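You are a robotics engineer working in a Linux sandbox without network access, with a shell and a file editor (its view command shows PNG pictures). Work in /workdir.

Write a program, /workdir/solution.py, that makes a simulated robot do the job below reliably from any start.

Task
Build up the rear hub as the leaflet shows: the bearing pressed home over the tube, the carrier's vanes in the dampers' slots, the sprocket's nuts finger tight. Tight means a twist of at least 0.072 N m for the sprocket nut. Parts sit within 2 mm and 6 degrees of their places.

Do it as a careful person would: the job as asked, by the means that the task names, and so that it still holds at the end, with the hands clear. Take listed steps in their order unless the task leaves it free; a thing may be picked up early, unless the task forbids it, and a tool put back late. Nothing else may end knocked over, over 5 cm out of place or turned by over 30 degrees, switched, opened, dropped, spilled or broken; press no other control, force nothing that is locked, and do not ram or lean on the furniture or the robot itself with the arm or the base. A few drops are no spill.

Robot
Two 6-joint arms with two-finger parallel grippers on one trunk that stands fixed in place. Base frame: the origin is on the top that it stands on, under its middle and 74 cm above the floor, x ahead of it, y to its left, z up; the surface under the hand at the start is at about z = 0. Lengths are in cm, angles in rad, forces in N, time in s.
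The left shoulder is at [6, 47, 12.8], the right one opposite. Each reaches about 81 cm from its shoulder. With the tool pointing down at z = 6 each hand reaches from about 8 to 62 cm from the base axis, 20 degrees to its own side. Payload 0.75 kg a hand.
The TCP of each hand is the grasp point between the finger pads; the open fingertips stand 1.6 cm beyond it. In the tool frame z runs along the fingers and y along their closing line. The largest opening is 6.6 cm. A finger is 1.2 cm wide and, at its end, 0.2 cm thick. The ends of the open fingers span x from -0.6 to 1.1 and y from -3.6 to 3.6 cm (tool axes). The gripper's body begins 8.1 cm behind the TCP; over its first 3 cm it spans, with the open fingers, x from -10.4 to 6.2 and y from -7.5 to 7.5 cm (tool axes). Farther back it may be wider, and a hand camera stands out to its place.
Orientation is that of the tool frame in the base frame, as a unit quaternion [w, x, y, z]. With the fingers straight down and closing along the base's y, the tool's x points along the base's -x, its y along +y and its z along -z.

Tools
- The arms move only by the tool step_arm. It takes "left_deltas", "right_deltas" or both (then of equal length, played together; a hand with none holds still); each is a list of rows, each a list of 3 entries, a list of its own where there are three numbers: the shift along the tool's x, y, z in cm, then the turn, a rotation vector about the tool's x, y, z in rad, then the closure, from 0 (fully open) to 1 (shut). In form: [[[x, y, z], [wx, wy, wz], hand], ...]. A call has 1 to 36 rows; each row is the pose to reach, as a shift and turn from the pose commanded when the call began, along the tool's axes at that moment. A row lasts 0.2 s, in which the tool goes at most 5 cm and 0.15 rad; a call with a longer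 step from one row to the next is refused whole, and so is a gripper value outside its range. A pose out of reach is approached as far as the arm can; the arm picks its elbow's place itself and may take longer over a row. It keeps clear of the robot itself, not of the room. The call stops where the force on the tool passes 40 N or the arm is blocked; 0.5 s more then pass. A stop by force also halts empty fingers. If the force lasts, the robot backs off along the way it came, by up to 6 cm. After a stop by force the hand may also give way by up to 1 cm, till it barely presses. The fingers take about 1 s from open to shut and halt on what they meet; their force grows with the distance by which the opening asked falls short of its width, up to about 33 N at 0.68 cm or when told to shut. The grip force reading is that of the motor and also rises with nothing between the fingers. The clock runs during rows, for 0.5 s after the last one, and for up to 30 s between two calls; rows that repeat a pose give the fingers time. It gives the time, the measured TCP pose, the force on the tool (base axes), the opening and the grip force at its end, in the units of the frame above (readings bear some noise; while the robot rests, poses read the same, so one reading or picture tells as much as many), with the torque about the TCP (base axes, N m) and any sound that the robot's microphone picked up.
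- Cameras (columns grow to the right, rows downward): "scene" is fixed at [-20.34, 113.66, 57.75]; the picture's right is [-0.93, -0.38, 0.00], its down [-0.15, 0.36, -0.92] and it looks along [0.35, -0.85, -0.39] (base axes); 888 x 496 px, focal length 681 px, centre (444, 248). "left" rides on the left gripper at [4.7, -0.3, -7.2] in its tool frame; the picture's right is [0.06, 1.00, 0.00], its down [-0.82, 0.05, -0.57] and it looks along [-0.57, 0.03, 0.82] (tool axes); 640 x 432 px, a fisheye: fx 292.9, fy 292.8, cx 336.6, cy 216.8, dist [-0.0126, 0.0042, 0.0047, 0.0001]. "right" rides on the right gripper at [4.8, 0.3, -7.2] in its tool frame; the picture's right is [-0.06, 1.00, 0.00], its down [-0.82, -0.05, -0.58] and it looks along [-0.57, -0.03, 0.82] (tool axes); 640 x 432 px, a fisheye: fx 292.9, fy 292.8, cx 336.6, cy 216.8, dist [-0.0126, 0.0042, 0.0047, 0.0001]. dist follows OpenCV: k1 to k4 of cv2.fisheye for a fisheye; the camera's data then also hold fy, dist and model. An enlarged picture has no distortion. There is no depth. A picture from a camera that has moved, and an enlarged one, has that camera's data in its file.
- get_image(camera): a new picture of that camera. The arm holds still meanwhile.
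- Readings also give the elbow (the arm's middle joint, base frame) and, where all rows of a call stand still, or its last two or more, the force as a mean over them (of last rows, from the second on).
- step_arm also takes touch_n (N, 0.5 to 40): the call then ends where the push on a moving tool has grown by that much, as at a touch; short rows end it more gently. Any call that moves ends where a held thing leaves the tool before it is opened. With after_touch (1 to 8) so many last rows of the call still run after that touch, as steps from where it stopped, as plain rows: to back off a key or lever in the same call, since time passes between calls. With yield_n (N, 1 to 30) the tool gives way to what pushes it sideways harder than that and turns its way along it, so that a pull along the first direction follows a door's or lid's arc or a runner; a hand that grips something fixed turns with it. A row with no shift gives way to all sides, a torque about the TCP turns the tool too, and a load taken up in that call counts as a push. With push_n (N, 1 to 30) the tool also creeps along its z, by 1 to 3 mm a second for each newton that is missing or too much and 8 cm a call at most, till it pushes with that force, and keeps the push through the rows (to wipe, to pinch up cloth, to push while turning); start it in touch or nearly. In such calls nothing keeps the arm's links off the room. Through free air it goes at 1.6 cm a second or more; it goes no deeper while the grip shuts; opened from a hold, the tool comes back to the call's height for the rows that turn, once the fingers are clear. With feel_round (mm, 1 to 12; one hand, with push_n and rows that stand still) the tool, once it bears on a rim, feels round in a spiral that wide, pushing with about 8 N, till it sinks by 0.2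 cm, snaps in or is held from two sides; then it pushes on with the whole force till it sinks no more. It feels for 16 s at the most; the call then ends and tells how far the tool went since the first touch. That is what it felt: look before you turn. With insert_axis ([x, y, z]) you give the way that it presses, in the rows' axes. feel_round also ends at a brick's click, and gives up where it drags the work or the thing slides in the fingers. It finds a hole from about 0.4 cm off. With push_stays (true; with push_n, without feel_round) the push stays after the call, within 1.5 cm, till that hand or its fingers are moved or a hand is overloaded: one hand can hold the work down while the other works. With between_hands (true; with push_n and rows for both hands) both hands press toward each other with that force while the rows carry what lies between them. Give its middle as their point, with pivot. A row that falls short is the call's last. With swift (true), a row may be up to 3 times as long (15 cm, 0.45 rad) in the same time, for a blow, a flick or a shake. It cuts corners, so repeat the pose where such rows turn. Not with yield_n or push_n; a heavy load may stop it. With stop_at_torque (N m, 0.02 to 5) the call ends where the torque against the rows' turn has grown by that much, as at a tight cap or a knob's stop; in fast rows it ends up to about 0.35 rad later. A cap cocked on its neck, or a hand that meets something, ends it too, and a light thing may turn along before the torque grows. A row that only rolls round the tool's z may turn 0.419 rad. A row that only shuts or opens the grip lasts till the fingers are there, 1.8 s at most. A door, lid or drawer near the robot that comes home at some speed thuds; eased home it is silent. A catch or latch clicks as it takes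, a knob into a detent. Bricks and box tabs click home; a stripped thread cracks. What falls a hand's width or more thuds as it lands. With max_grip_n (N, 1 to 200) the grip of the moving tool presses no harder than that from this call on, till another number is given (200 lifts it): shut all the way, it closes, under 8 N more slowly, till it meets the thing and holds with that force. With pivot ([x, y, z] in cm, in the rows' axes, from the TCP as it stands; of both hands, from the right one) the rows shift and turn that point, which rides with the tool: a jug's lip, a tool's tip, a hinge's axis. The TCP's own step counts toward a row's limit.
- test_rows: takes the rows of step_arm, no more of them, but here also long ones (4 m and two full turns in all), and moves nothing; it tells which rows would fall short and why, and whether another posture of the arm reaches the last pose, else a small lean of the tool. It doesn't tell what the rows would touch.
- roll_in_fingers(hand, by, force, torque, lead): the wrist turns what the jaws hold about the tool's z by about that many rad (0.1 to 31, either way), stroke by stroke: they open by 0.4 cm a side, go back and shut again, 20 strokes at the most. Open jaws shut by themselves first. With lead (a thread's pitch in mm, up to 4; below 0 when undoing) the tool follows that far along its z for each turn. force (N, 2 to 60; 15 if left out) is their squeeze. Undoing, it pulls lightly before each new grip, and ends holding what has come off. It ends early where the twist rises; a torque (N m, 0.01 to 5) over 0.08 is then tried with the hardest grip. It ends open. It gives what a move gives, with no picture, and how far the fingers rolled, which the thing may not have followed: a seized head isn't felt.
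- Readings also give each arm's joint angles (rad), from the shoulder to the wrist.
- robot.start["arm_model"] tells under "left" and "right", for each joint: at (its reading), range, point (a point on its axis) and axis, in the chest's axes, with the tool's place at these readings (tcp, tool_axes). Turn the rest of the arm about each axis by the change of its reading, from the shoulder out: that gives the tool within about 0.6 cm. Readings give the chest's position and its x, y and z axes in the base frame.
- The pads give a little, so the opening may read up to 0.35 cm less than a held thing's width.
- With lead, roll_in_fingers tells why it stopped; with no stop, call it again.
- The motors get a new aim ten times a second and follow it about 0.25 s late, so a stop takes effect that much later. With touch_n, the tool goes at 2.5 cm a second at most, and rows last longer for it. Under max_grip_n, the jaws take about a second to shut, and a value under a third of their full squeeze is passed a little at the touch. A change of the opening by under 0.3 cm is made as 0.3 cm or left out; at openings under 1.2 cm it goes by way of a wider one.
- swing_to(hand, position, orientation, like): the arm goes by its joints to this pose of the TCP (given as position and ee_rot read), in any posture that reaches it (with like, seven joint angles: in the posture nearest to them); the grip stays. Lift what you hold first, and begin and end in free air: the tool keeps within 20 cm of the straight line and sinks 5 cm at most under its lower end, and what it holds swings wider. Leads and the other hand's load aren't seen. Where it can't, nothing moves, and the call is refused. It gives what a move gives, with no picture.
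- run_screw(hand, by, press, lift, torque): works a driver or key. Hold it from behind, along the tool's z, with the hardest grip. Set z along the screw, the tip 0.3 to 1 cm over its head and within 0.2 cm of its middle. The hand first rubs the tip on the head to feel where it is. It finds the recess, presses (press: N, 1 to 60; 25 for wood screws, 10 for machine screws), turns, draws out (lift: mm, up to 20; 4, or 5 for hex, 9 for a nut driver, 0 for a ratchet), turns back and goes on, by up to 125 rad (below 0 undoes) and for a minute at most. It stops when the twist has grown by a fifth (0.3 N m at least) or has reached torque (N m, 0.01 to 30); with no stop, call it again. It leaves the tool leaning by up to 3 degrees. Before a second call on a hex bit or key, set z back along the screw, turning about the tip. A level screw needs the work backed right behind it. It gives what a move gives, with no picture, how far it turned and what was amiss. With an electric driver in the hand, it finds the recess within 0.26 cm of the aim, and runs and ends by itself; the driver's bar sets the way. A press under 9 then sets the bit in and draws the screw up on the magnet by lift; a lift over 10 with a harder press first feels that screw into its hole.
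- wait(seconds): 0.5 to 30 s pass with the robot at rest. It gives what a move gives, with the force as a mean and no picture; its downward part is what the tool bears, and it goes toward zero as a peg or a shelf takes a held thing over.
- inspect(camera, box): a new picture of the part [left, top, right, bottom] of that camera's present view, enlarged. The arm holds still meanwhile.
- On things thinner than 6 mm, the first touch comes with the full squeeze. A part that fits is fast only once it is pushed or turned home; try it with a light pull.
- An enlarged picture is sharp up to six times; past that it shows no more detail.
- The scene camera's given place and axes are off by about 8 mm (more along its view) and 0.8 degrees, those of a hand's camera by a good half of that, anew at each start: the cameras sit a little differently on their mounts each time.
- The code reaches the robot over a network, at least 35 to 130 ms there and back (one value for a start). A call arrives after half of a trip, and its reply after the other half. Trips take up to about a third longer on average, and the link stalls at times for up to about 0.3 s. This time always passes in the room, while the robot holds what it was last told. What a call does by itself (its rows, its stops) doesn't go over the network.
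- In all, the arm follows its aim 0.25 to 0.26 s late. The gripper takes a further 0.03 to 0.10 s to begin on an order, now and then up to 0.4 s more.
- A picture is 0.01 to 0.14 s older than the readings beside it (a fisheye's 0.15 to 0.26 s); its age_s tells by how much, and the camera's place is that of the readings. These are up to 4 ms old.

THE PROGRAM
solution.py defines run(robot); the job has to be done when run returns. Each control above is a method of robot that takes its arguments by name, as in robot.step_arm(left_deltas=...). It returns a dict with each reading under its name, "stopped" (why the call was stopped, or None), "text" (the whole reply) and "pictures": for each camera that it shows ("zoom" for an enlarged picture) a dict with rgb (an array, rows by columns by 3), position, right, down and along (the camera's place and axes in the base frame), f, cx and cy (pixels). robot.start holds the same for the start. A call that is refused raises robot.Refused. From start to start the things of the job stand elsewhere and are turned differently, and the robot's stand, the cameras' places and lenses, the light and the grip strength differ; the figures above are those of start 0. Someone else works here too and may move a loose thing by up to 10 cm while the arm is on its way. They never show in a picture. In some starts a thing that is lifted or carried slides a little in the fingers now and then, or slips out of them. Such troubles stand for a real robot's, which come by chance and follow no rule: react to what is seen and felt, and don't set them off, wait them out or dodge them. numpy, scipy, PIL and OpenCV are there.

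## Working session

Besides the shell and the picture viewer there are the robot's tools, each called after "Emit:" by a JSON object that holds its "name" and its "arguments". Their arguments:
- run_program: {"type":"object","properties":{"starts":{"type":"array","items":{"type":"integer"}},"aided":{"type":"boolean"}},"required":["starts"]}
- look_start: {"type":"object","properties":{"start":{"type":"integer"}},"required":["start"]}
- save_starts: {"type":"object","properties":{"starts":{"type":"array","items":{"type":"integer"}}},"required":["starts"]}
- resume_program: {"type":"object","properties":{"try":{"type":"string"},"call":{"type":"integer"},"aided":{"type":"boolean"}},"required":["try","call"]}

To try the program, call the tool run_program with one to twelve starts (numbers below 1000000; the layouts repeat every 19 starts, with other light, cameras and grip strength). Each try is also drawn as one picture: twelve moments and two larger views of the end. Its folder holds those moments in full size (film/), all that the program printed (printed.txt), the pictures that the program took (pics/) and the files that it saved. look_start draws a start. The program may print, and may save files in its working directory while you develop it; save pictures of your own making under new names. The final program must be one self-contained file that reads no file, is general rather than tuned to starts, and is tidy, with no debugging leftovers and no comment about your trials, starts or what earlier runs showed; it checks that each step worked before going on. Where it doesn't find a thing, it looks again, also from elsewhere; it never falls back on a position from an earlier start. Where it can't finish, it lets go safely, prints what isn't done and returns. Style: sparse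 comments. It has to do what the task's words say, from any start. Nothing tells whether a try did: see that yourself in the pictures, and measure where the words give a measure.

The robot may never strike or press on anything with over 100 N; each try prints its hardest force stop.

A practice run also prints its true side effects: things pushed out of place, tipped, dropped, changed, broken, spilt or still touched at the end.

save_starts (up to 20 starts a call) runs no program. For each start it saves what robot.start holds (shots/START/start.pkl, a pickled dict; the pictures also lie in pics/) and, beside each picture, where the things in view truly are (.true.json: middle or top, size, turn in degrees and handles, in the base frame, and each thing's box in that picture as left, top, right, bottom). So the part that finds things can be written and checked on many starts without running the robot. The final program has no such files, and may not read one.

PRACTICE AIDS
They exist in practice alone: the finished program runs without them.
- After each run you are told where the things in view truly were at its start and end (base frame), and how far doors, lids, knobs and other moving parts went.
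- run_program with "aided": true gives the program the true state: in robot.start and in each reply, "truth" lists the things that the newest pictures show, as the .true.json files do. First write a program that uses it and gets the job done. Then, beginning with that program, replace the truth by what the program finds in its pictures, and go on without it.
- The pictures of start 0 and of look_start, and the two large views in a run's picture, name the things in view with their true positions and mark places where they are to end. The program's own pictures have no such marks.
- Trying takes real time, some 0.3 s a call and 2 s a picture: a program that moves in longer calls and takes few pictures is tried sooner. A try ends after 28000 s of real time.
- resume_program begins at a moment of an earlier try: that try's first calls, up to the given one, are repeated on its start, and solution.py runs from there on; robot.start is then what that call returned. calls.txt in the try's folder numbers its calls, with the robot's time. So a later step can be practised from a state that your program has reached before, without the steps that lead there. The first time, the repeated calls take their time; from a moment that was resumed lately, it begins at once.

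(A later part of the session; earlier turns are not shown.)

```bash
cd /workdir && cat src/f_table.py src/g_grips.py src/h_bench.py
```

```text
# ---------------------------------------------------------------- what stands where

class Thing:
    def __init__(self, shape, rest=0.0, pose=None):
        self.shape, self.rest, self.pose = shape, rest, pose
        self.known, self.fitted, self.tight = pose is not None, shape is HUB, False

    @property
    def xy(self):
        return self.pose[:2, 3]

    @property
    def top(self):
        return self.rest + self.shape.height

    def bounds(self, margin=0.0):
        return put(self.pose, drum(self.shape.radius + margin, self.shape.height))


class Table:
    """The things on the table, and finding them in pictures."""

    def __init__(self, arms):
        self.arms, self.leaflet, self.doubted = arms, None, []
        self.hub, self.carrier, self.sprocket = Thing(HUB), Thing(CARRIER), Thing(SPROCKET, STAND.height)
        self.things = [self.hub, self.carrier, self.sprocket]
        self.things += [Thing(shape) for shape in [TUBE, BEARING] + [DAMPER, NUT] * 4]

    @property
    def crown(self):
        """The uppermost large part of the assembly."""
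        return [t for t in (self.hub, self.carrier, self.sprocket) if t.fitted][-1]

    def loose(self, shape=None):
        return [t for t in self.things if not t.fitted and t.shape is not STAND and shape in (None, t.shape)]

    def standing(self, ignore=()):
        return [t for t in self.things if t.known and t not in ignore and all(t is not arm.load for arm in self.arms)]

    def place(self, thing, pose):
        """Notes where a thing is; what is fitted together moves together."""
        if thing.pose is not None and thing.fitted:
            turn = wrap(heading(pose) - heading(thing.pose), 2 * PI / thing.shape.fold)
            change = upright(*pose[:3, 3], heading(thing.pose) + turn) @ inv(thing.pose)
            for part in self.things:
                if part.fitted:
                    part.pose, part.known = change @ part.pose, True
        else:
            thing.pose, thing.known = pose, True

    def miss(self, thing):
        self.doubted.append((thing.shape, thing.pose))
        for part in self.things:
            if part is thing or part.fitted and thing.fitted:
                part.known = False

    def off_fixtures(self, P, margin=1.5):
        """Whether these points keep off the leaflet, the robot's post and the arms' feet."""
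        if self.leaflet is not None:
            x, y, z = put(inv(self.leaflet), P).T
            if ((x > 0.56 * z - 9.9 - margin) & (x < 10 + margin) & (abs(y) < 21 + margin) & (z < 26.5 + margin)).any():
                return False
        if (norm(P[:, :2], axis=1) < np.where(P[:, 2] < 8, 5.5, 3.5)).any():
            return False
        low = P[P[:, 2] < 18, :2]
        return not any((norm(low - arm.links.shoulder[:2], axis=1) < 8).any() for arm in self.arms)

    def crowding(self, P, ignore=()):
        """How far these points reach into the room kept round the other things."""
        worst = 0.0
        for thing in self.standing(ignore):
            inside = thing.shape.radius + 0.7 - norm(P[:, :2] - thing.xy, axis=1)
            worst = max(worst, np.minimum(inside, thing.top + 0.7 - P[:, 2]).max())
        return worst

    def candidates(self, shape, rest, view, rough=False):
        """Matches of a shape wherever the picture shows something, best first."""
        step = 12 if shape.radius > 5 else 8 if shape.radius > 1 else 6
        sigma = (0.05, 0.05, 0.3, 2, 2, 1.5) if rough else (0.008, 0.008, 0.3 if shape.fold else 0.01, 1, 1, 0.2)
        reaches = (10, 7, 5, 3, 2, 1.5) if shape.radius > 5 else (4, 3, 2, 1.5)
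        matches = []
        for x, y in view.clues(rest + shape.level, step, 300 if shape.radius > 5 else 25):
            if -8 < x < 72:
                C = inv(view.pose) @ upright(x, y, rest)
                starts = view.seek(shape, C, 0.55 * step, shape.turns, count=1 if shape.radius > 5 else 2)
                matches += [view.fit(shape, D, D, sigma, reaches=reaches) for D in starts]
        return sorted((m for m in matches if m.score > 0.5 and m.samples > 0.2 * len(shape.edges)), key=lambda m: -m.score)

    def large_sightings(self, views):
        """Finds hub, carrier and sprocket in pictures from cameras that aren't calibrated yet."""
        sightings = []
        for thing in (self.hub, self.carrier, self.sprocket):
            found = [(view, m) for view in views for m in self.candidates(thing.shape, thing.rest, view, rough=True)[:1]]
            view, best = max(found, key=lambda entry: entry[1].score, default=(None, None))
            if best and best.score > 0.6:
                thing.pose, thing.known = levelled(view.pose @ best.pose, thing.rest), True
                sightings += [(v, thing, m) for v, m in found if apart(v.pose @ m.pose, thing.pose) < 9]
        return sightings

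    def find_leaflet(self, views):
        finds = []
        for view in views:
            view.pose = view.arm.camera(view.q)
            for x in range(44, 81, 6):
                for y in range(-30, 31, 6):
                    C = inv(view.pose) @ upright(x, y)
                    match = view.fit(LEAFLET, C, C, (0.006, 0.006, 0.1, 5, 5, 0.3), reaches=(30, 20, 14, 9, 6, 4, 2, 1.5))
                    finds.append((match.score * min(1, match.samples / 120), levelled(view.pose @ match.pose, 0)))
        score, pose = max(finds, key=lambda find: find[0])
        if score > 0.45:
            self.leaflet = pose

    def mask_known(self, view):
        """Masks all that is accounted for; a thing whose place shows bare table counts as missing."""
        C = inv(view.pose)
        solids = [drum(5.5, 7), drum(3, 20)] + [drum(7.5, 3, arm.links.shoulder[:2]) for arm in self.arms]
        if self.leaflet is not None:
            corners = ((-10.3, 0), (10.3, 0), (-3, 13), (5.2, 26.8))
            solids.append(put(self.leaflet, [(x, y, z) for y in np.linspace(-21.7, 21.7, 9) for x, z in corners]))
        for solid in solids:
            view.block(put(C, solid))
        if view.load:
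            shape, D = view.load
            view.block(put(D, drum(shape.radius + 0.3, shape.height)))
        for thing in self.standing():
            outline = put(C, thing.bounds(0.5))
            if not thing.fitted and view.shows(view.pixels(outline)).all() and view.marks(outline) < 5:
                self.miss(thing)
        for thing in self.standing():
            view.block(put(C, thing.bounds(0.4)))

    def take_stock(self, views):
        """Looks for every missing thing among what the pictures show and isn't accounted for."""
        for view in views:
            view.pose = view.arm.camera(view.q)
            self.mask_known(view)
        for group in ((HUB, CARRIER, SPROCKET), (DAMPER, BEARING, TUBE, NUT)):
            missing = [t for t in [self.crown] + self.loose() if not t.known and t.shape in group]
            wanted = {(t.shape, rest) for t in missing for rest in ([t.rest] if t.fitted else [t.rest, 0.0])}
            finds = [(self.merit(view, shape, match), shape, rest, view, match) for shape, rest in wanted
                     for view in views for match in self.candidates(shape, rest, view)]
            for merit, shape, rest, view, match in sorted(finds, key=lambda find: -find[0]):
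                thing = next((t for t in missing if t.shape is shape and not t.known), None)
                if thing and merit > 0.55 and len(view.outline(shape, match.pose)[0]) > 0.7 * match.samples:
                    thing.rest = rest
                    self.place(thing, levelled(view.pose @ match.pose, rest))
                    for other in views:
                        other.block(put(inv(other.pose), thing.bounds(0.3)))

    def merit(self, view, shape, match):
        """A match counts for less if little of it shows, if it is part of something larger, or if it misled before."""
        C, pose = match.pose, view.pose @ match.pose
        shown = match.samples / len(view.unhidden(shape, C, shape.samples(inv(C)[:3, 3]), ()))
        inner, outer = (view.marks(put(C, drum(shape.radius + r, shape.height))) + 1 for r in (0.5, 1.8))
        alone = min(1, inner / outer + 0.3) if shape.radius < 5 else 1
        doubts = sum(other is shape and apart(pose, T) < 1.5 for other, T in self.doubted)
        return match.score * min(1, shown + 0.15) ** (0.5 if shape.radius > 5 else 1) * alone * 0.88 ** doubts


# ---------------------------------------------------------------- handling

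class Grip:
    """A way to hold a part: the hand's pose in the part's frame, the width held and the opening to come with."""

    def __init__(self, place, yaw, width, opening, lean=0.0, ahead=0.25, cost=0.0):
        self.width, self.opening, self.cost = width, opening, cost + 4 * abs(lean)
        self.pose = upright(*place, yaw) @ leaning(lean) @ frame((ahead, 0, 0))


def grips_for(shape, lean):
    if shape is TUBE:
        return [Grip((0, 0, 3.4), 0, 1.55, 3.4, lean)]
    if shape is BEARING:
        return [Grip((0, 0, 0.5), 0, 3.55, 5.2, lean)]
    if shape is DAMPER:
        return [grip for s in (-1, 1) for flip in (0, PI) for grip in (
            Grip((-0.14, 1.72 * s, 1.55), 0.443 * s + PI / 2 + flip, 2.98, 4.8, lean),
            Grip((0.42, 2.15 * s, 1.7), flip, 3.05, 3.8, lean, cost=3))]
    if shape is CARRIER:
        return [Grip((0, 0, 3.35), k * PI / 12, 3.47, 5.0, lean) for k in range(6)]
    if shape is SPROCKET:
        return [Grip((3.46, 0, 0.08), s * PI / 2, 1.12, 2.0, lean) for s in (-1, 1)]
    if shape is NUT:
        return [Grip((0, 0, 0.42), PI / 2, 1.2, 2.8, lean, 0.2)]
    return [Grip((0, 0, 6.2), k * PI / 12, 4.7, 6.4, lean) for k in range(6)]


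RAIL = np.array([(x, y, h) for x in (-3.2, 2.4) for y in (-7.5, -3.7, 0, 3.7, 7.5) for h in (8, 10.5)])
HOUSING = np.array([(-6.4, y, h) for y in (-1.2, 1.2) for h in (7.7, 10.3)]
                   + [(x, y, h) for x in (6, 11.5) for y in (-2.3, 2.3) for h in (9.7, 15.5)]
                   + [(x, y, h) for x in (-3.3, 3.3) for y in (-3.3, 3.3) for h in (16, 24)])


def hand_points(width):
    fingers = [(x, s * y, h) for h in (0, 1.5, 3, 4.5, 6) for x in (-0.9 - 0.22 * h, -0.3, 0.2 + 0.37 * h)
               for y in (width / 2, width / 2 + 0.3 + 0.46 * h) for s in (-1, 1)]
    return np.vstack([fingers, RAIL, HOUSING])


class Bench(Table):
    """Moving about over the table, looking closely, picking up and setting down."""
    LEANS = (0, 0.15, -0.15, 0.3, -0.3, 0.5, -0.5, 0.7)
    SWEEPS = ([(1.5, 22, 0), (0.95, 22, 0), (0.4, 22, 0), (-0.15, 22, 0), (-0.15, 39, 0.1), (0.25, 39, 0.1),
               (0.65, 39, 0.1), (1.05, 39, 0.1), (1.45, 39, 0.1)],
              [(-0.3, 31, 0), (0.1, 31, 0), (0.5, 31, 0), (0.9, 31, 0), (1.3, 31, 0), (1.25, 45, 0.1), (0.85, 45, 0.1),
               (0.45, 46, 0.05), (0.05, 46, 0.05)])

    def __init__(self, robot):
        super().__init__([Arm(robot, side) for side in ('left', 'right')])

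    def effort(self, arm, H, opening, ignore=(), rise=3.5):
        """How awkward a pose of the hand is; infinite where it can't be taken."""
        if not (arm.reaches(H) and arm.reaches(raised(H, rise))):
            return np.inf
        P = put(H, hand_points(opening))
        crowding = self.crowding(P, ignore)
        if (crowding > 0.55 or not self.off_fixtures(P) or put(H, HOUSING)[:, 2].min() < 1
                or H[2, 3] < 10 and norm(put(H, RAIL)[:, :2] - arm.links.shoulder[:2], axis=1).min() < 10.8):
            return np.inf
        q = arm.links.joints(H)
        return 6 * crowding + 0.05 * q[5] ** 2 + 4 * max(0.8 - q[2], 0) + 2 * abs(q[3])

    def easiest(self, arm, poses, grip, ignore=(), rise=3.5):
        return min(((self.effort(arm, pose @ grip.pose, grip.opening, ignore, rise), pose) for pose in poses),
                   key=lambda entry: entry[0], default=(np.inf, None))

    def plan(self, things, onward):
        """The easiest (thing, arm, grip, thing's pose) to pick, given what `onward(arm, grip)` says the rest costs."""
        least, best = np.inf, None
        for lean in self.LEANS:
            for thing in things:
                for arm in self.arms:
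                    for grip in grips_for(thing.shape, lean) if arm.span(thing.pose) < 80 else ():
                        if grip.cost < least:
                            cost, pose = self.easiest(arm, turned(thing.pose, thing.shape.fold or 16), grip,
                                                      self.beneath(thing), self.clearance(thing, grip))
                            cost += grip.cost + (onward(arm, grip) if cost + grip.cost < least else 0)
                            if cost < least:
                                least, best = cost, (thing, arm, grip, pose)
        return best

    def beneath(self, thing):
        """The thing itself and what it rests on."""
        return [t for t in self.standing() if t is thing or t.fitted and thing.fitted
                or t.shape is STAND and thing.rest == STAND.height]

    @staticmethod
    def clearance(thing, grip):
        """How far over its grip the hand stops to look."""
        return thing.shape.height - grip.pose[2, 3] + 2.8 + 0.5 * thing.shape.radius

    def headroom(self, arm, H):
        """The height at which the hand passes safely over this spot, even if the hub has been pushed aside."""
        girth, hang = 5.5, 0.0
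        if arm.load:
            girth = max(girth, arm.load.shape.radius + norm(arm.held[:2, 3]) + 1)
            hang = max(0, H[2, 3] - put(H @ arm.held, drum(arm.load.shape.radius, 0))[:, 2].min())
        tops = [t.top - max(0.0, apart(H, t.pose) - t.shape.radius - girth - 10 * t.fitted) for t in self.standing()]
        floor = self.crown.top if not self.crown.known else 1.5 if arm.load else 5.5
        return max(tops + [floor]) + hang + 1.7

    def route(self, arm, *stops):
        poses = [stops[0]]
        for stop in stops[1:]:
            poses += arm.path(poses[-1], stop, 3.0 if arm.load else 4.0)
        return [at_height(H, max(H[2, 3], self.headroom(arm, H))) for H in poses]

    def drive(self, arm, goal):
        start, P = arm.hand, hand_points(arm.width)
        poses = self.route(arm, start, goal)
        for reach in (46, 38, 30):
            if all(self.off_fixtures(put(H, P), 1.0) and arm.reaches(H) for H in poses[2:-2]):
                break
            a, b = arm.links.course(start), arm.links.course(goal)
            a[1], b[1] = np.clip([a[1], b[1]], 22, reach)
            poses = self.route(arm, start, arm.links.on_course(a), arm.links.on_course(b), goal)
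        rise = arm.path(start, poses[0], 2.0) if poses[0][2, 3] > start[2, 3] + 0.2 else []
        fall = arm.path(poses[-1], goal, 2.0) if poses[-1][2, 3] > goal[2, 3] + 0.2 else []
        arm.parked = False
        arm.follow(rise + poses[1:] + fall)

    def park(self, arm):
        if not arm.parked:
            self.drive(arm, arm.aloft(0, 22))
            arm.parked = True

    def travel(self, arm, goal):
        self.park(next(other for other in self.arms if other is not arm))
        self.drive(arm, goal)

    def sweep(self, arm, stations):
        views = []
        for H in (arm.aloft(*station) for station in stations):
            if self.off_fixtures(put(H, hand_points(arm.OPEN)), 3):
                self.travel(arm, H)
                views.append(arm.look())
        return views

    def vantage(self, arm, point, distance, twist=0.0):
        """A pose from which the camera has a point in clear view over the fingertips, or None."""
        bearing = arm.bearing(frame(point))
        for lean in (0, 0.15, 0.3, 0.45, 0.6):
            H = leaning(lean, bearing) @ upright(yaw=bearing + twist)
            camera = H @ arm.mount
            H = frame(point - distance * put(camera, (0, -0.3, 0.954)) + (distance - 1) * camera[:3, 3]) @ H
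            H = frame((*polar(max(21 - arm.span(H), 0), arm.bearing(H)), 0)) @ H
            if self.effort(arm, H, arm.OPEN, rise=0) < np.inf and H[2, 3] > self.headroom(arm, H):
                return H
        return None

    def look_for(self, things):
        """Looks round their last places, and then all over the table, till one of these things is found."""
        last = [t for t in things if t.pose is not None][:1]
        for thing, (dx, dy) in ((t, d) for t in last for d in ((0, 0), (0, 9), (0, -9), (9, 0), (-9, 0))):
            arm = min(self.arms, key=lambda a: a.span(thing.pose) + 12 * bool(a.load) + 6 * a.parked)
            point = put(upright(*thing.xy, thing.rest, arm.bearing(thing.pose)), (dx, dy, 0))
            H = self.vantage(arm, point, 31)
            if H is not None:
                if not arm.load:
                    arm.set_opening(arm.OPEN)
                self.travel(arm, H)
                self.take_stock([arm.look(box=(156, 0, 516, 360))])
                if any(t.known for t in things):
                    return
        for stations in self.SWEEPS:
            self.take_stock([view for arm in self.arms for view in self.sweep(arm, stations)])
            if any(t.known for t in things):
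                return
        raise Hitch(f'no {things[0].shape.name} is to be seen')

    def covers(self, view, thing):
        """The shapes that may hide a part of this thing, as the camera has them."""
        near = [t for t in self.standing([thing]) if apart(t.pose, thing.pose) < 16 and t.top > thing.rest]
        return [(t.shape, inv(view.pose) @ t.pose) for t in near] + ([view.load] if view.load else [])

    def match(self, view, thing, spread, sigma=None):
        shape, others = thing.shape, self.covers(view, thing)
        C = inv(view.pose) @ at_height(thing.pose, thing.rest)
        turns = np.arange(-2, 3) * 0.3 / shape.radius if shape.fold else (0.0,)
        sigma = sigma or (0.006, 0.006, 0.2 if shape.fold else 0.01, 1, 1, 0.08)
        starts = [C] + (view.seek(shape, C, spread, turns, others) if spread else [])
        return max((view.fit(shape, D, D, sigma, others) for D in starts), key=lambda m: m.score)

    def sight(self, arm, thing, spread=1.5):
        """Looks where exactly a resting thing is."""
        view = arm.look(thing.bounds(spread + 0.3))
        match = self.match(view, thing, spread)
        if match.score < 0.5:
            self.miss(thing)
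            raise Hitch(f'the {thing.shape.name} is not where it was')
        self.place(thing, levelled(view.pose @ match.pose))

    def sight_load(self, arm):
        """Looks how the part sits in the fingers; returns how far it has slid."""
        shape, C = arm.load.shape, inv(arm.mount) @ arm.held
        view = arm.look(put(arm.hand @ arm.held, drum(shape.radius + 0.8, shape.height)))
        to_part = motions(inv(arm.held))
        firm, slid = (to_part @ np.diag(sigma) for sigma in ((0.006, 0.01, 0.008, 0.06, 0.03, 0.06),
                                                             (0.01, 0.12, 0.012, 0.4, 0.04, 0.4)))
        match = view.fit(shape, C, C, firm, reaches=(5, 3, 2, 1.5))
        starts = [inv(arm.mount) @ nudge((0, pitch, 0, x, 0, z)) @ arm.held
                  for pitch in (-0.17, 0, 0.17) for x in (-0.3, 0, 0.3) for z in (0, -0.4)]
        other = max((view.fit(shape, D, D, slid, reaches=(12, 8, 5, 3, 2, 1.5)) for D in starts), key=lambda m: m.score)
        if other.score > match.score + 0.07:
            match = other
        if match.score < 0.35:
            raise Hitch(f'the {shape.name} sits badly in the fingers')
        before, arm.held = arm.held, arm.mount @ match.pose
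        return norm(put(before, drum(shape.radius, 0)) - put(arm.held, drum(shape.radius, 0)), axis=1).max()

    def grasp(self, thing, arm, grip, pose):
        """Looks at a thing from just above, and closes the fingers on it."""
        turn = inv(thing.pose) @ pose
        arm.set_opening(grip.opening)
        self.travel(arm, raised(pose @ grip.pose, self.clearance(thing, grip)))
        self.sight(arm, thing)
        pose = thing.pose @ turn
        goal, over = pose @ grip.pose, thing.shape.height - grip.pose[2, 3]
        if self.effort(arm, goal, grip.opening, self.beneath(thing), 0) == np.inf:
            raise Hitch(f'the {thing.shape.name} needs another grip')
        arm.line_up(raised(goal, min(over, 0.4) if grip.opening - grip.width > 1.4 else over + 0.2), within=0.06)
        arm.lower(goal[2, 3], step=0.6)
        if arm.height > goal[2, 3] + 0.35:
            raise Hitch(f'the fingers do not get round the {thing.shape.name}')
        arm.jaws(0)
        if abs(arm.width - grip.width) > 0.25:
            raise Hitch(f'the fingers have not got the {thing.shape.name}')
        arm.grip, arm.held = grip, inv(grip.pose)
        arm.held[[0, 2], 3] = (inv(arm.hand) @ pose)[[0, 2], 3]

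    def pick(self, thing, arm, grip, pose):
        self.grasp(thing, arm, grip, pose)
        arm.load = thing
        arm.rise(2.5, pace=1)

    def let_go(self, arm, rest):
        thing, arm.load = arm.load, None
        thing.pose, thing.rest = levelled(arm.hand @ arm.held, rest), rest
        arm.jaws(arm.width + min(arm.grip.opening - arm.grip.width, 1.6) / 2)
        arm.rise(thing.top - arm.height + 3.5 if thing.top > arm.height else 3.5)

    def free_spots(self, arm, thing, lane):
        """Bare places in easy reach, away from the hub's lane, nearest first."""
        grid = np.array([(x, y) for x in range(12, 50, 2) for y in range(-42, 43, 2)], float)
        r, spans = thing.shape.radius, norm(grid - arm.links.shoulder[:2], axis=1)
        free = (spans > 24) & (spans < 46) & (off_segment(grid, *lane) > HUB.radius + r + 8)
        for other in self.standing([thing]):
            free &= norm(grid - other.xy, axis=1) > r + other.shape.radius + 4
        spots = sorted(grid[free], key=lambda xy: norm(xy - thing.xy))
        return [upright(*xy) for xy in spots if self.off_fixtures(drum(r + 4, 1, xy))]

    def set_down(self, arm, lane=None):
        """Puts what the hand holds on a bare place of the table."""
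        thing = arm.load
        thing.pose = arm.hand @ arm.held
        for spot in self.free_spots(arm, thing, lane or (self.hub.xy, self.hub.xy))[:40]:
            cost, pose = self.easiest(arm, turned(spot, 16), arm.grip)
            if cost < 1.5:
                self.travel(arm, raised(pose @ inv(arm.held), 2.5))
                try:
                    self.sight_load(arm)
                except Hitch:
                    pass
                goal = pose @ inv(arm.held)
                arm.move(raised(goal, 1.2), pace=0.7)
                arm.lower(goal[2, 3] - 0.6)
                self.let_go(arm, 0.0)
                return
        raise Hitch(f'there is no room for the {thing.shape.name}')

    def shift(self, things, lane=None):
        way = self.plan(things, lambda arm, grip: 0)
        if way is None:
            raise Hitch(f'the {things[0].shape.name} is out of reach')
        self.pick(*way)
        self.set_down(way[1], lane)
```

```bash
cd /workdir && cat src/i_job.py; cat xdev.py devrobot.py mk.sh
```

```text
# ---------------------------------------------------------------- the job

class Fit:
    """Where a part goes, in the frame of the part it goes on. Heights over its seat: where it is lined up,
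    the highest at which it counts as having gone in, and the lowest to which it is taken before letting go."""

    def __init__(self, base, places, entry, inside, lowest):
        self.base, self.places, self.entry, self.inside, self.lowest = base, places, entry, inside, lowest


CARRIER_SEAT, NUT_TRAVEL, THREAD_LEAD = 5.4, 0.75, 0.125
FITS = {
    TUBE: Fit(HUB, turned(upright(z=1.05), 16), 5.1, 3.2, 2.3),
    BEARING: Fit(HUB, turned(upright(z=SEAT), 16), 1.4, 1.05, 0.7),
    DAMPER: Fit(HUB, [T @ upright(DAMPER_AXIS, 0, POCKET) for T in turned(frame(), 4)], 2.65, 1.25, 0.8),
    CARRIER: Fit(HUB, turned(upright(z=CARRIER_SEAT), 4), 1.9, 1.45, 0.1),
    SPROCKET: Fit(CARRIER, turned(upright(z=PLATE), 4), 2.4, 1.3, 0.8),
    NUT: Fit(CARRIER, [T for xy in STUDS for T in turned(upright(*xy, PLATE + 0.6 + NUT_TRAVEL), 12)], 0.95, 0.35, -0.1),
}


class Job(Bench):
    def __init__(self, robot):
        super().__init__(robot)
        self.views, self.leaflet_views, self.sightings, self.failures = [], [], [], 0

    def survey(self):
        """Finds the large parts, calibrates the arms on them, and then finds the rest."""
        for arm in self.arms:
            self.park(arm)
        for arm in self.arms:
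            if not arm.finger_matches:
                arm.find_mount()
        for arm in self.arms:
            self.travel(arm, arm.aloft(0.72, 30, 0.9))
            self.leaflet_views.append(arm.look(box=(122, 0, 550, 428)))
            self.views += self.sweep(arm, self.SWEEPS[self.failures % 2])
        sightings = self.large_sightings(self.views)
        if not all(t.known for t in (self.hub, self.carrier, self.sprocket)):
            raise Hitch('hub, carrier and sprocket are not all to be seen')
        sightings = calibrate(self.arms, sightings)
        self.find_leaflet(self.leaflet_views)
        for arm in self.arms[::-1]:
            sightings += self.close_sightings(arm)
        calibrate(self.arms, sightings)
        self.things.append(Thing(STAND, 0.0, at_height(self.sprocket.pose, 0)))
        self.take_stock(self.views)
        for arm in self.arms:
            if not all(t.known for t in self.things):
                self.take_stock(self.sweep(arm, self.SWEEPS[1]))

    def close_sightings(self, arm):
        nearest = min((self.hub, self.carrier, self.sprocket), key=lambda t: abs(arm.span(t.pose) - 36))
        sightings = []
        for thing, twist in ((self.hub, 0), (nearest, 1.4), (nearest, 0), (nearest, -1.4)):
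            H = self.vantage(arm, np.r_[thing.xy, thing.top], 21, twist)
            if H is not None:
                self.travel(arm, H)
                view = arm.look(thing.bounds(1.5))
                match = self.match(view, thing, 1.5, (0.05, 0.05, 0.1, 1, 1, 1))
                if match.score > 0.55:
                    sightings.append((view, thing, match))
        return sightings

    def hub_lane(self):
        """Where the hub is best worked on, and which things are in the way there."""
        here = self.hub.xy
        grid = np.array([here] + [(x, y) for x in range(21, 46) for y in range(-20, 21)])
        cost = 0.05 * norm(grid - here, axis=1) + 1.5 * np.maximum(21 - grid[:, 0], 0)
        cost[1:] += 1
        loose = [t for t in self.loose() if t.known]
        for arm, other in (self.arms, self.arms[::-1]):
            own = [t.shape for t in loose if other.span(t.pose) > max(arm.span(t.pose), 52)]
            if own or arm.span(self.hub.pose) < other.span(self.hub.pose) and all(other.span(t.pose) > 52 for t in loose):
                limit = 49.5 if DAMPER in own else 52
                cost += 1.5 * np.maximum(norm(grid - arm.links.shoulder[:2], axis=1) - limit, 0) ** 1.5
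        blocks = {}
        for thing in self.standing():
            if not thing.fitted:
                touching = HUB.radius + thing.shape.radius
                room = {NUT: 5.2, TUBE: 2.5, BEARING: 2.5, DAMPER: 1.5}.get(thing.shape, 1.0)
                blocks[thing] = ((off_segment(thing.xy, here, grid) < min(touching + 1.2, norm(thing.xy - here) - 0.1))
                                 | (norm(grid - thing.xy, axis=1) < touching + room))
                cost += blocks[thing] * {STAND: 100, SPROCKET: 100, CARRIER: 6}.get(thing.shape, 2.5)
        best = cost.argmin()
        return (here, grid[best]), [t for t in blocks if blocks[t][best] and t.shape not in (STAND, SPROCKET)]

    def settle_hub(self):
        """Slides the hub, which is too heavy to lift, to where the arms that have parts for it reach it well."""
        for _ in range(8):
            if not self.crown.known:
                self.look_for([self.crown])
            lane, blockers = self.hub_lane()
            if not blockers and norm(lane[1] - lane[0]) < 1.5:
                return
            for arm in self.arms:
                if arm.load:
                    self.set_down(arm, lane)
            if blockers:
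                self.shift(blockers, lane)
            else:
                self.slide(lane[1] - lane[0])

    def slide(self, by):
        thing, move = (self.carrier if self.carrier.fitted else self.hub), frame((*by, 0))
        way = self.plan([thing], lambda arm, grip: 0.1 * max(arm.span(move @ thing.pose), arm.span(thing.pose)))
        if way is None:
            raise Hitch('the hub is out of reach')
        arm = way[1]
        self.grasp(*way)
        start, held = arm.hand, inv(arm.hand) @ thing.pose
        try:
            for _ in range(2):
                H, rest = arm.hand, (move @ start - arm.hand)[:3, 3]
                if norm(rest[:2]) > 0.5:
                    arm.follow(frame(rest * t) @ H for t in np.linspace(0, 1, int(norm(rest) / 0.7) + 2)[1:])
        finally:
            self.place(thing, levelled(arm.hand @ held, thing.rest))
        arm.bear(0, 2)
        arm.jaws(arm.grip.opening)
        arm.rise(self.clearance(thing, arm.grip))
        self.sight(arm, thing, 2.0)

    def seats(self, shape):
        """The places that are still free for a part of this shape."""
        base = self.hub if FITS[shape].base is HUB else self.carrier
        taken = [t for t in self.things if t.fitted and t.shape is shape]
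        return base, [P for P in FITS[shape].places if all(apart(base.pose @ P, t.pose) > 2 for t in taken)]

    def best_seat(self, arm, grip, shape):
        base, places = self.seats(shape)
        stack = [t for t in self.things if t.fitted]
        cost, pose = self.easiest(arm, [base.pose @ P for P in places], grip, stack, FITS[shape].entry + 3)
        return cost, base, inv(base.pose) @ pose

    def fetch(self, shape):
        """Returns the arm that holds a part of this shape, picking one up if need be."""
        for _ in range(4):
            for arm in self.arms:
                if arm.load and arm.load.shape is shape and self.failures % 3 < 2 \
                        and self.best_seat(arm, arm.grip, shape)[0] < np.inf:
                    return arm
                if arm.load:
                    self.set_down(arm)
            if not any(t.known for t in self.loose(shape)):
                self.look_for(self.loose(shape))
            things = [t for t in self.loose(shape) if t.known]
            way = self.plan(things, lambda arm, grip: self.best_seat(arm, grip, shape)[0])
            if way:
                self.pick(*way)
                return way[1]
            self.shift(things)
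        raise Hitch(f'the {shape.name} cannot be brought to the hub')

    def glance_past(self, arm, hover):
        """Checks the hub from beside it, as a wide load hides it from above."""
        asides = [hover @ frame((-2, side * 13.5, 2)) for side in (-1, 1)]
        asides = [H for H in asides if self.effort(arm, H, arm.width, rise=0) < np.inf]
        if asides:
            self.travel(arm, min(asides, key=lambda H: apart(H, arm.hand)))
            self.sight(arm, self.hub)

    def insert(self, shape):
        """Puts one part of this shape in its place, and returns it."""
        if not self.crown.known or shape is TUBE or self.failures:
            self.settle_hub()
        fit, arm = FITS[shape], self.fetch(shape)
        thing = arm.load
        _, base, place = self.best_seat(arm, arm.grip, shape)

        def goal(dz):
            return raised(base.pose @ place @ inv(arm.held), dz)
        if shape is CARRIER:
            self.glance_past(arm, goal(fit.entry + 3))
        self.travel(arm, goal(fit.entry + 3))
        self.sight_load(arm)
        if shape is not CARRIER:
            self.sight(arm, base)
        for _ in range(3):
            arm.line_up(goal(fit.entry), arm.held[:3, 3])
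            if self.sight_load(arm) < 0.08:
                break
        arm.lower(goal(fit.lowest)[2, 3], step=0.35 if shape in (NUT, BEARING) else 0.5)
        if arm.height > goal(fit.inside)[2, 3]:
            arm.rise(fit.entry + 1)
            raise Hitch(f'the {shape.name} does not go in')
        self.let_go(arm, base.rest + place[2, 3])
        thing.pose, thing.fitted, thing.known = base.pose @ place, True, True
        return thing

    def upright_arm(self, poses, opening):
        """The arm that most easily takes all these poses over the assembly."""
        stack = [t for t in self.things if t.fitted]
        costs = [max(self.effort(arm, H, opening, stack) for H in poses(arm)) + 0.5 * arm.parked for arm in self.arms]
        if min(costs) == np.inf:
            raise Hitch('no arm gets straight over the hub')
        return self.arms[int(np.argmin(costs))]

    def press_bearing(self):
        """Presses on the outer ring with both fingertips, harder and harder, till it snaps home."""
        def over(arm):
            return upright(*self.hub.xy, self.hub.top, arm.bearing(self.hub.pose) + 0.5 * self.failures) @ frame((0.32, 0, 0))
        if not self.hub.known or self.failures:
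            self.settle_hub()
        arm = self.upright_arm(lambda arm: [over(arm)], 3.0)
        arm.set_opening(3.0)
        self.travel(arm, raised(over(arm), 5))
        self.sight(arm, self.hub)
        arm.line_up(raised(over(arm), 0.7))
        arm.lower(self.hub.top - 0.3)
        for force, rows in ((12, 2), (22, 2), (30, 2), (36, 2), (48, 1), (58, 1), (68, 1)):
            if any('snap' in a.sounds for a in self.arms):
                break
            arm.bear(force, rows)
        arm.bear(0, 2)
        arm.rise(5)
        if not any('snap' in a.sounds for a in self.arms):
            raise Hitch('the bearing has not snapped home')

    def tighten(self, nut):
        """Runs a nut down its stud in strokes of five flats, till the wrist feels it tight."""
        stroke, grip = 5 * PI / 3, Grip((0, 0, 0.55), PI / 2, 1.2, 2.6, ahead=0)
        if not self.crown.known or self.failures:
            self.settle_hub()
        arm = self.upright_arm(lambda arm: [H for H in turned(nut.pose @ grip.pose, 12)
                                            if abs(arm.links.joints(H)[5]) < 2.7], grip.opening)

        def start():
            return min((T @ grip.pose for T in turned(nut.pose, 6)),
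                       key=lambda H: abs(arm.links.joints(H)[5] - arm.zero[5] + 2.3))
        arm.set_opening(grip.opening)
        self.travel(arm, raised(upright(*nut.xy, nut.rest, heading(start())), 4.2))
        self.sight(arm, self.carrier)
        view = arm.look(nut.bounds(1.0))
        match = self.match(view, nut, 0.3, (0.006, 0.006, 0.4, 0.1, 0.1, 0.15))
        if match.score < 0.45:
            nut.fitted, nut.known, nut.rest = False, False, 0.0
            raise Hitch('the nut is not on its stud')
        nut.pose = upright(*nut.pose[:3, 3], heading(view.pose @ match.pose))
        goal = start()
        arm.line_up(raised(goal, 0.5))
        arm.lower(goal[2, 3])
        first, total = arm.height, 0.0
        while total < 55:
            arm.jaws(0)
            if abs(arm.width - grip.width) > 0.2:
                raise Hitch('the fingers have not got the nut')
            before = arm.q[5]
            if self.turn_nut(arm, min(stroke, 2.85 - before)):
                break
            back = PI / 3 * np.floor((arm.q[5] + 2.85) / (PI / 3))
            total += arm.q[5] - before
            arm.jaws(grip.opening)
            arm.roll(-back, 0.4)
            arm.lower(first - min(NUT_TRAVEL, total * THREAD_LEAD / (2 * PI)))
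        arm.jaws(grip.opening)
        arm.rise(4)
        if total >= 55:
            raise Hitch('the nut does not get tight')
        nut.rest = self.sprocket.top
        nut.pose, nut.tight = at_height(nut.pose, nut.rest), True

    @staticmethod
    def turn_nut(arm, angle):
        """Turns the held nut by this much at most; True if it got tight on the way."""
        end = arm.q[5] + angle
        while arm.q[5] < end - 0.05:
            arm.roll(end - arm.q[5], 0.22, stop_at_torque=0.1, may_stop=True)
            if arm.twist > 0.14:
                return True
            if arm.stopped or arm.twist > 0.08:
                arm.roll(0.1, 0.1)
                if arm.twist > 0.14:
                    return True
            elif not arm.stopped:
                break
        return False

    def fit_nut(self):
        waiting = [t for t in self.things if t.shape is NUT and t.fitted and not t.tight]
        self.tighten(waiting[0] if waiting else self.insert(NUT))

    def regroup(self):
        """Frees a hand that grips something by mistake, and lifts it clear."""
        for arm in self.arms:
            if not arm.parked:
                if not arm.load and arm.closure == 1:
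                    arm.jaws(arm.width + 1)
                if arm.height < self.crown.top + 3:
                    arm.rise(3)

    def attempt(self, step, refused):
        for self.failures in range(9):
            try:
                if self.failures:
                    self.regroup()
                step()
                return None
            except (Hitch, refused) as hitch:
                reason = hitch
        return reason

    def stand_down(self):
        self.regroup()
        for arm in self.arms:
            if arm.load:
                self.set_down(arm)
            self.park(arm)


def run(robot):
    job = Job(robot)
    steps = [('finding the parts', job.survey), ('tube', lambda: job.insert(TUBE)),
             ('bearing', lambda: job.insert(BEARING)), ('pressing the bearing', job.press_bearing)]
    steps += [(f'damper {k + 1}', lambda: job.insert(DAMPER)) for k in range(4)]
    steps += [('carrier', lambda: job.insert(CARRIER)), ('sprocket', lambda: job.insert(SPROCKET))]
    steps += [(f'nut {k + 1}', job.fit_nut) for k in range(4)]
    for k, (name, step) in enumerate(steps):
        reason = job.attempt(step, robot.Refused)
        if reason:
            print(f'Not done: {", ".join(name for name, _ in steps[k:])} ({reason})')
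            break
    job.attempt(job.stand_down, robot.Refused)


# ---- trace (dev only)
import traceback as _tb
NAME = {'tube': 'tube', 'bearing': 'bearing', 'damper': 'damper', 'carrier': 'carrier', 'sprocket': 'rear sprocket', 'nut': 'nut', 'hub': 'hub'}
_R = None; _F = None; _J = None
def T_(*a): print('%4d' % _R.n, *a, file=_F, flush=True)
def _true(shape, near):
    L = _R.things(NAME.get(shape.name.split()[-1], '?')) if _R.last_truth else []
    if not L: return 'unseen'
    t = min(L, key=lambda t: norm(np.array(t['centre']) - near[:3, 3]))
    d = np.array(t['centre'][:2]) - near[:2, 3]
    return 'true d(%.1f %.1f) z%s yaw %.0f tilt %s' % (*d, t['foot_top_z'], np.degrees(wrap(np.radians(t['yaw']) - heading(near), 2 * PI / shape.fold)) if shape.fold else 0, t['tilt'])
def _wrap(cls, name, after=None, before=None):
    old = getattr(cls, name)
    def new(self, *a, **k):
        if before: before(self, *a, **k)
        r = old(self, *a, **k)
        if after: after(r, self, *a, **k)
        return r
    setattr(cls, name, new)
_init = Hitch.__init__
def _hitch(self, *a): _init(self, *a); T_('!! HITCH', str(a[0])[:170])
Hitch.__init__ = _hitch
_wrap(Bench, 'match', lambda m, b, v, t, *a: T_('   match', v.arm.side[0], t.shape.name, '%.2f n%d' % (m.score, m.samples), fd(offset(t.pose, v.pose @ m.pose)), _true(t.shape, v.pose @ m.pose)))
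_fit = View.fit; _scores = []
def _fit2(self, *a, **k): m = _fit(self, *a, **k); _scores.append(m.score); del _scores[:-60]; return m
View.fit = _fit2
_wrap(Bench, 'sight_load', lambda r, b, arm: T_('   held %.2f/%.2f slid %.2f' % (_scores[0], max(_scores[1:]), r), fd(offset(inv(arm.grip.pose), arm.held)), 'w %.2f' % arm.width, _true(arm.load.shape, arm.hand @ arm.held)), lambda *a: _scores.clear())
_wrap(Bench, 'grasp', lambda r, b, t, arm, g, p: T_('   grasped w %.2f push %.1f' % (arm.width, arm.push), fd(offset(inv(g.pose), arm.held))), lambda b, t, arm, g, p: T_(' GRASP', t.shape.name, arm.side, fmt(t.pose), 'span %.0f cost %.1f q5 %.1f' % (arm.span(t.pose), g.cost, arm.links.joints(p @ g.pose)[5])))
_wrap(Arm, 'lower', lambda r, arm, z, **k: T_('   lower', r, 'left %.2f push %.1f' % (arm.height - z, arm.push)))
_wrap(Arm, 'bear', lambda r, arm, f, n: T_('   bear', f, 'z %.2f' % arm.height, _R.log[-1][2][arm.side + '_contact_force'], arm.sounds, (arm.stopped or '')[:90]))
_wrap(Arm, 'roll', lambda r, arm, a, p, **k: k and T_('   roll %.2f q5 %.2f z %.2f Mz %.2f w %.2f' % (a, arm.q[5], arm.height, arm.twist, arm.width), _R.log[-1][2][arm.side + '_contact_force'], (arm.stopped or '')[:100]))
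_wrap(Bench, 'set_down', None, lambda b, arm, lane=None: T_(' SET DOWN', arm.load.shape.name))
_wrap(Bench, 'look_for', None, lambda b, ts: T_(' LOOK FOR', ts[0].shape.name))
_wrap(Table, 'take_stock', lambda r, b, views: T_('   stock', len(views), 'missing', [t.shape.name for t in b.things if not t.known]))
_wrap(Job, 'hub_lane', lambda r, b: T_('   lane', r[0], [t.shape.name for t in r[1]]))
_wrap(Job, 'survey', lambda r, b: T_('   found', ' '.join('%s(%.0f,%.0f)' % (t.shape.name[:3], *t.xy) for t in b.things if t.known), [np.degrees(a.zero).round(1).tolist() for a in b.arms]))
def _state(b): return _pk.dumps({k: v for k, v in b.__dict__.items() if k in ('leaflet', 'doubted')} | dict(arms=[{k: v for k, v in a.__dict__.items() if k not in ('robot', 'lens', 'links', 'load', 'grip', 'finger_matches')} for a in b.arms], things=[dict(t.__dict__, shape=t.shape.name) for t in b.things], doubted=[]))
_states = {}
def _step(b, step, refused):
    global _J
    _J = b; _states[len(_states)] = (_R.n, _state(b)); _pk.dump(_states, open('states.pkl', 'wb')); T_('STEP', len(_states) - 1, 't %.0f' % _R.log[-1][2].get('clock', 0))
_wrap(Job, 'attempt', None, _step)
_run = run
def run(robot):
    global _R, _F
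    _R = Rec(robot); _F = open('trace.txt', 'w')
    try: _run(_R)
    except Exception: print(_tb.format_exc()[-900:])
    finally:
        _R.save(); print('calls', _R.n, 'hitches', sum('HITCH' in l for l in open('trace.txt')))


# ---- dev only
import pickle as _pk, time as _tm
np.set_printoptions(suppress=True, linewidth=170, precision=3)
class Rec:
    def __init__(s, robot):
        s.r = robot; s.start = robot.start; s.Refused = robot.Refused; s.truth = {}; s.n = 0; s.npic = 0
        s.log = [('start', {}, s.strip(robot.start))]; s.see(robot.start); s.last_truth = robot.start.get('truth')
    def strip(s, r):
        o = {k: v for k, v in r.items() if k != 'pictures'}
        o['pictures'] = {c: {k: v for k, v in p.items() if k != 'rgb'} for c, p in r.get('pictures', {}).items()}
        return o
    def see(s, r):
        t = r.get('truth')
        if t: s.last_truth = t
    def things(s, name):
        t = s.last_truth; t = t['things'] if isinstance(t, dict) else t
        return [x for x in t if name in x['name']]
    def __getattr__(s, name):
        def call(**kw):
            r = getattr(s.r, name)(**kw); s.n += 1; s.npic += len(r.get('pictures', {})); s.see(r)
            s.log.append((name, kw, s.strip(r))); return r
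        return call
    def save(s): _pk.dump(s.log, open('log.pkl', 'wb'))
def true_pose(t): return upright(t['centre'][0], t['centre'][1], t['foot_top_z'][0], np.radians(t['yaw']))
def fmt(T): return '(%.2f %.2f %.2f | %.1f tilt %.1f)' % (*T[:3, 3], np.degrees(heading(T)), np.degrees(tilt(T)))
def fd(d): return '[%.2f %.2f %.2f deg | %.2f %.2f %.2f]' % (*np.degrees(d[:3]), *d[3:])
#!/bin/bash
# mk.sh extra...  builds solution.py from src + extras
cd /workdir; cat src/[a-y]_*.py "$@" > solution.py; python3 -m py_compile solution.py
```

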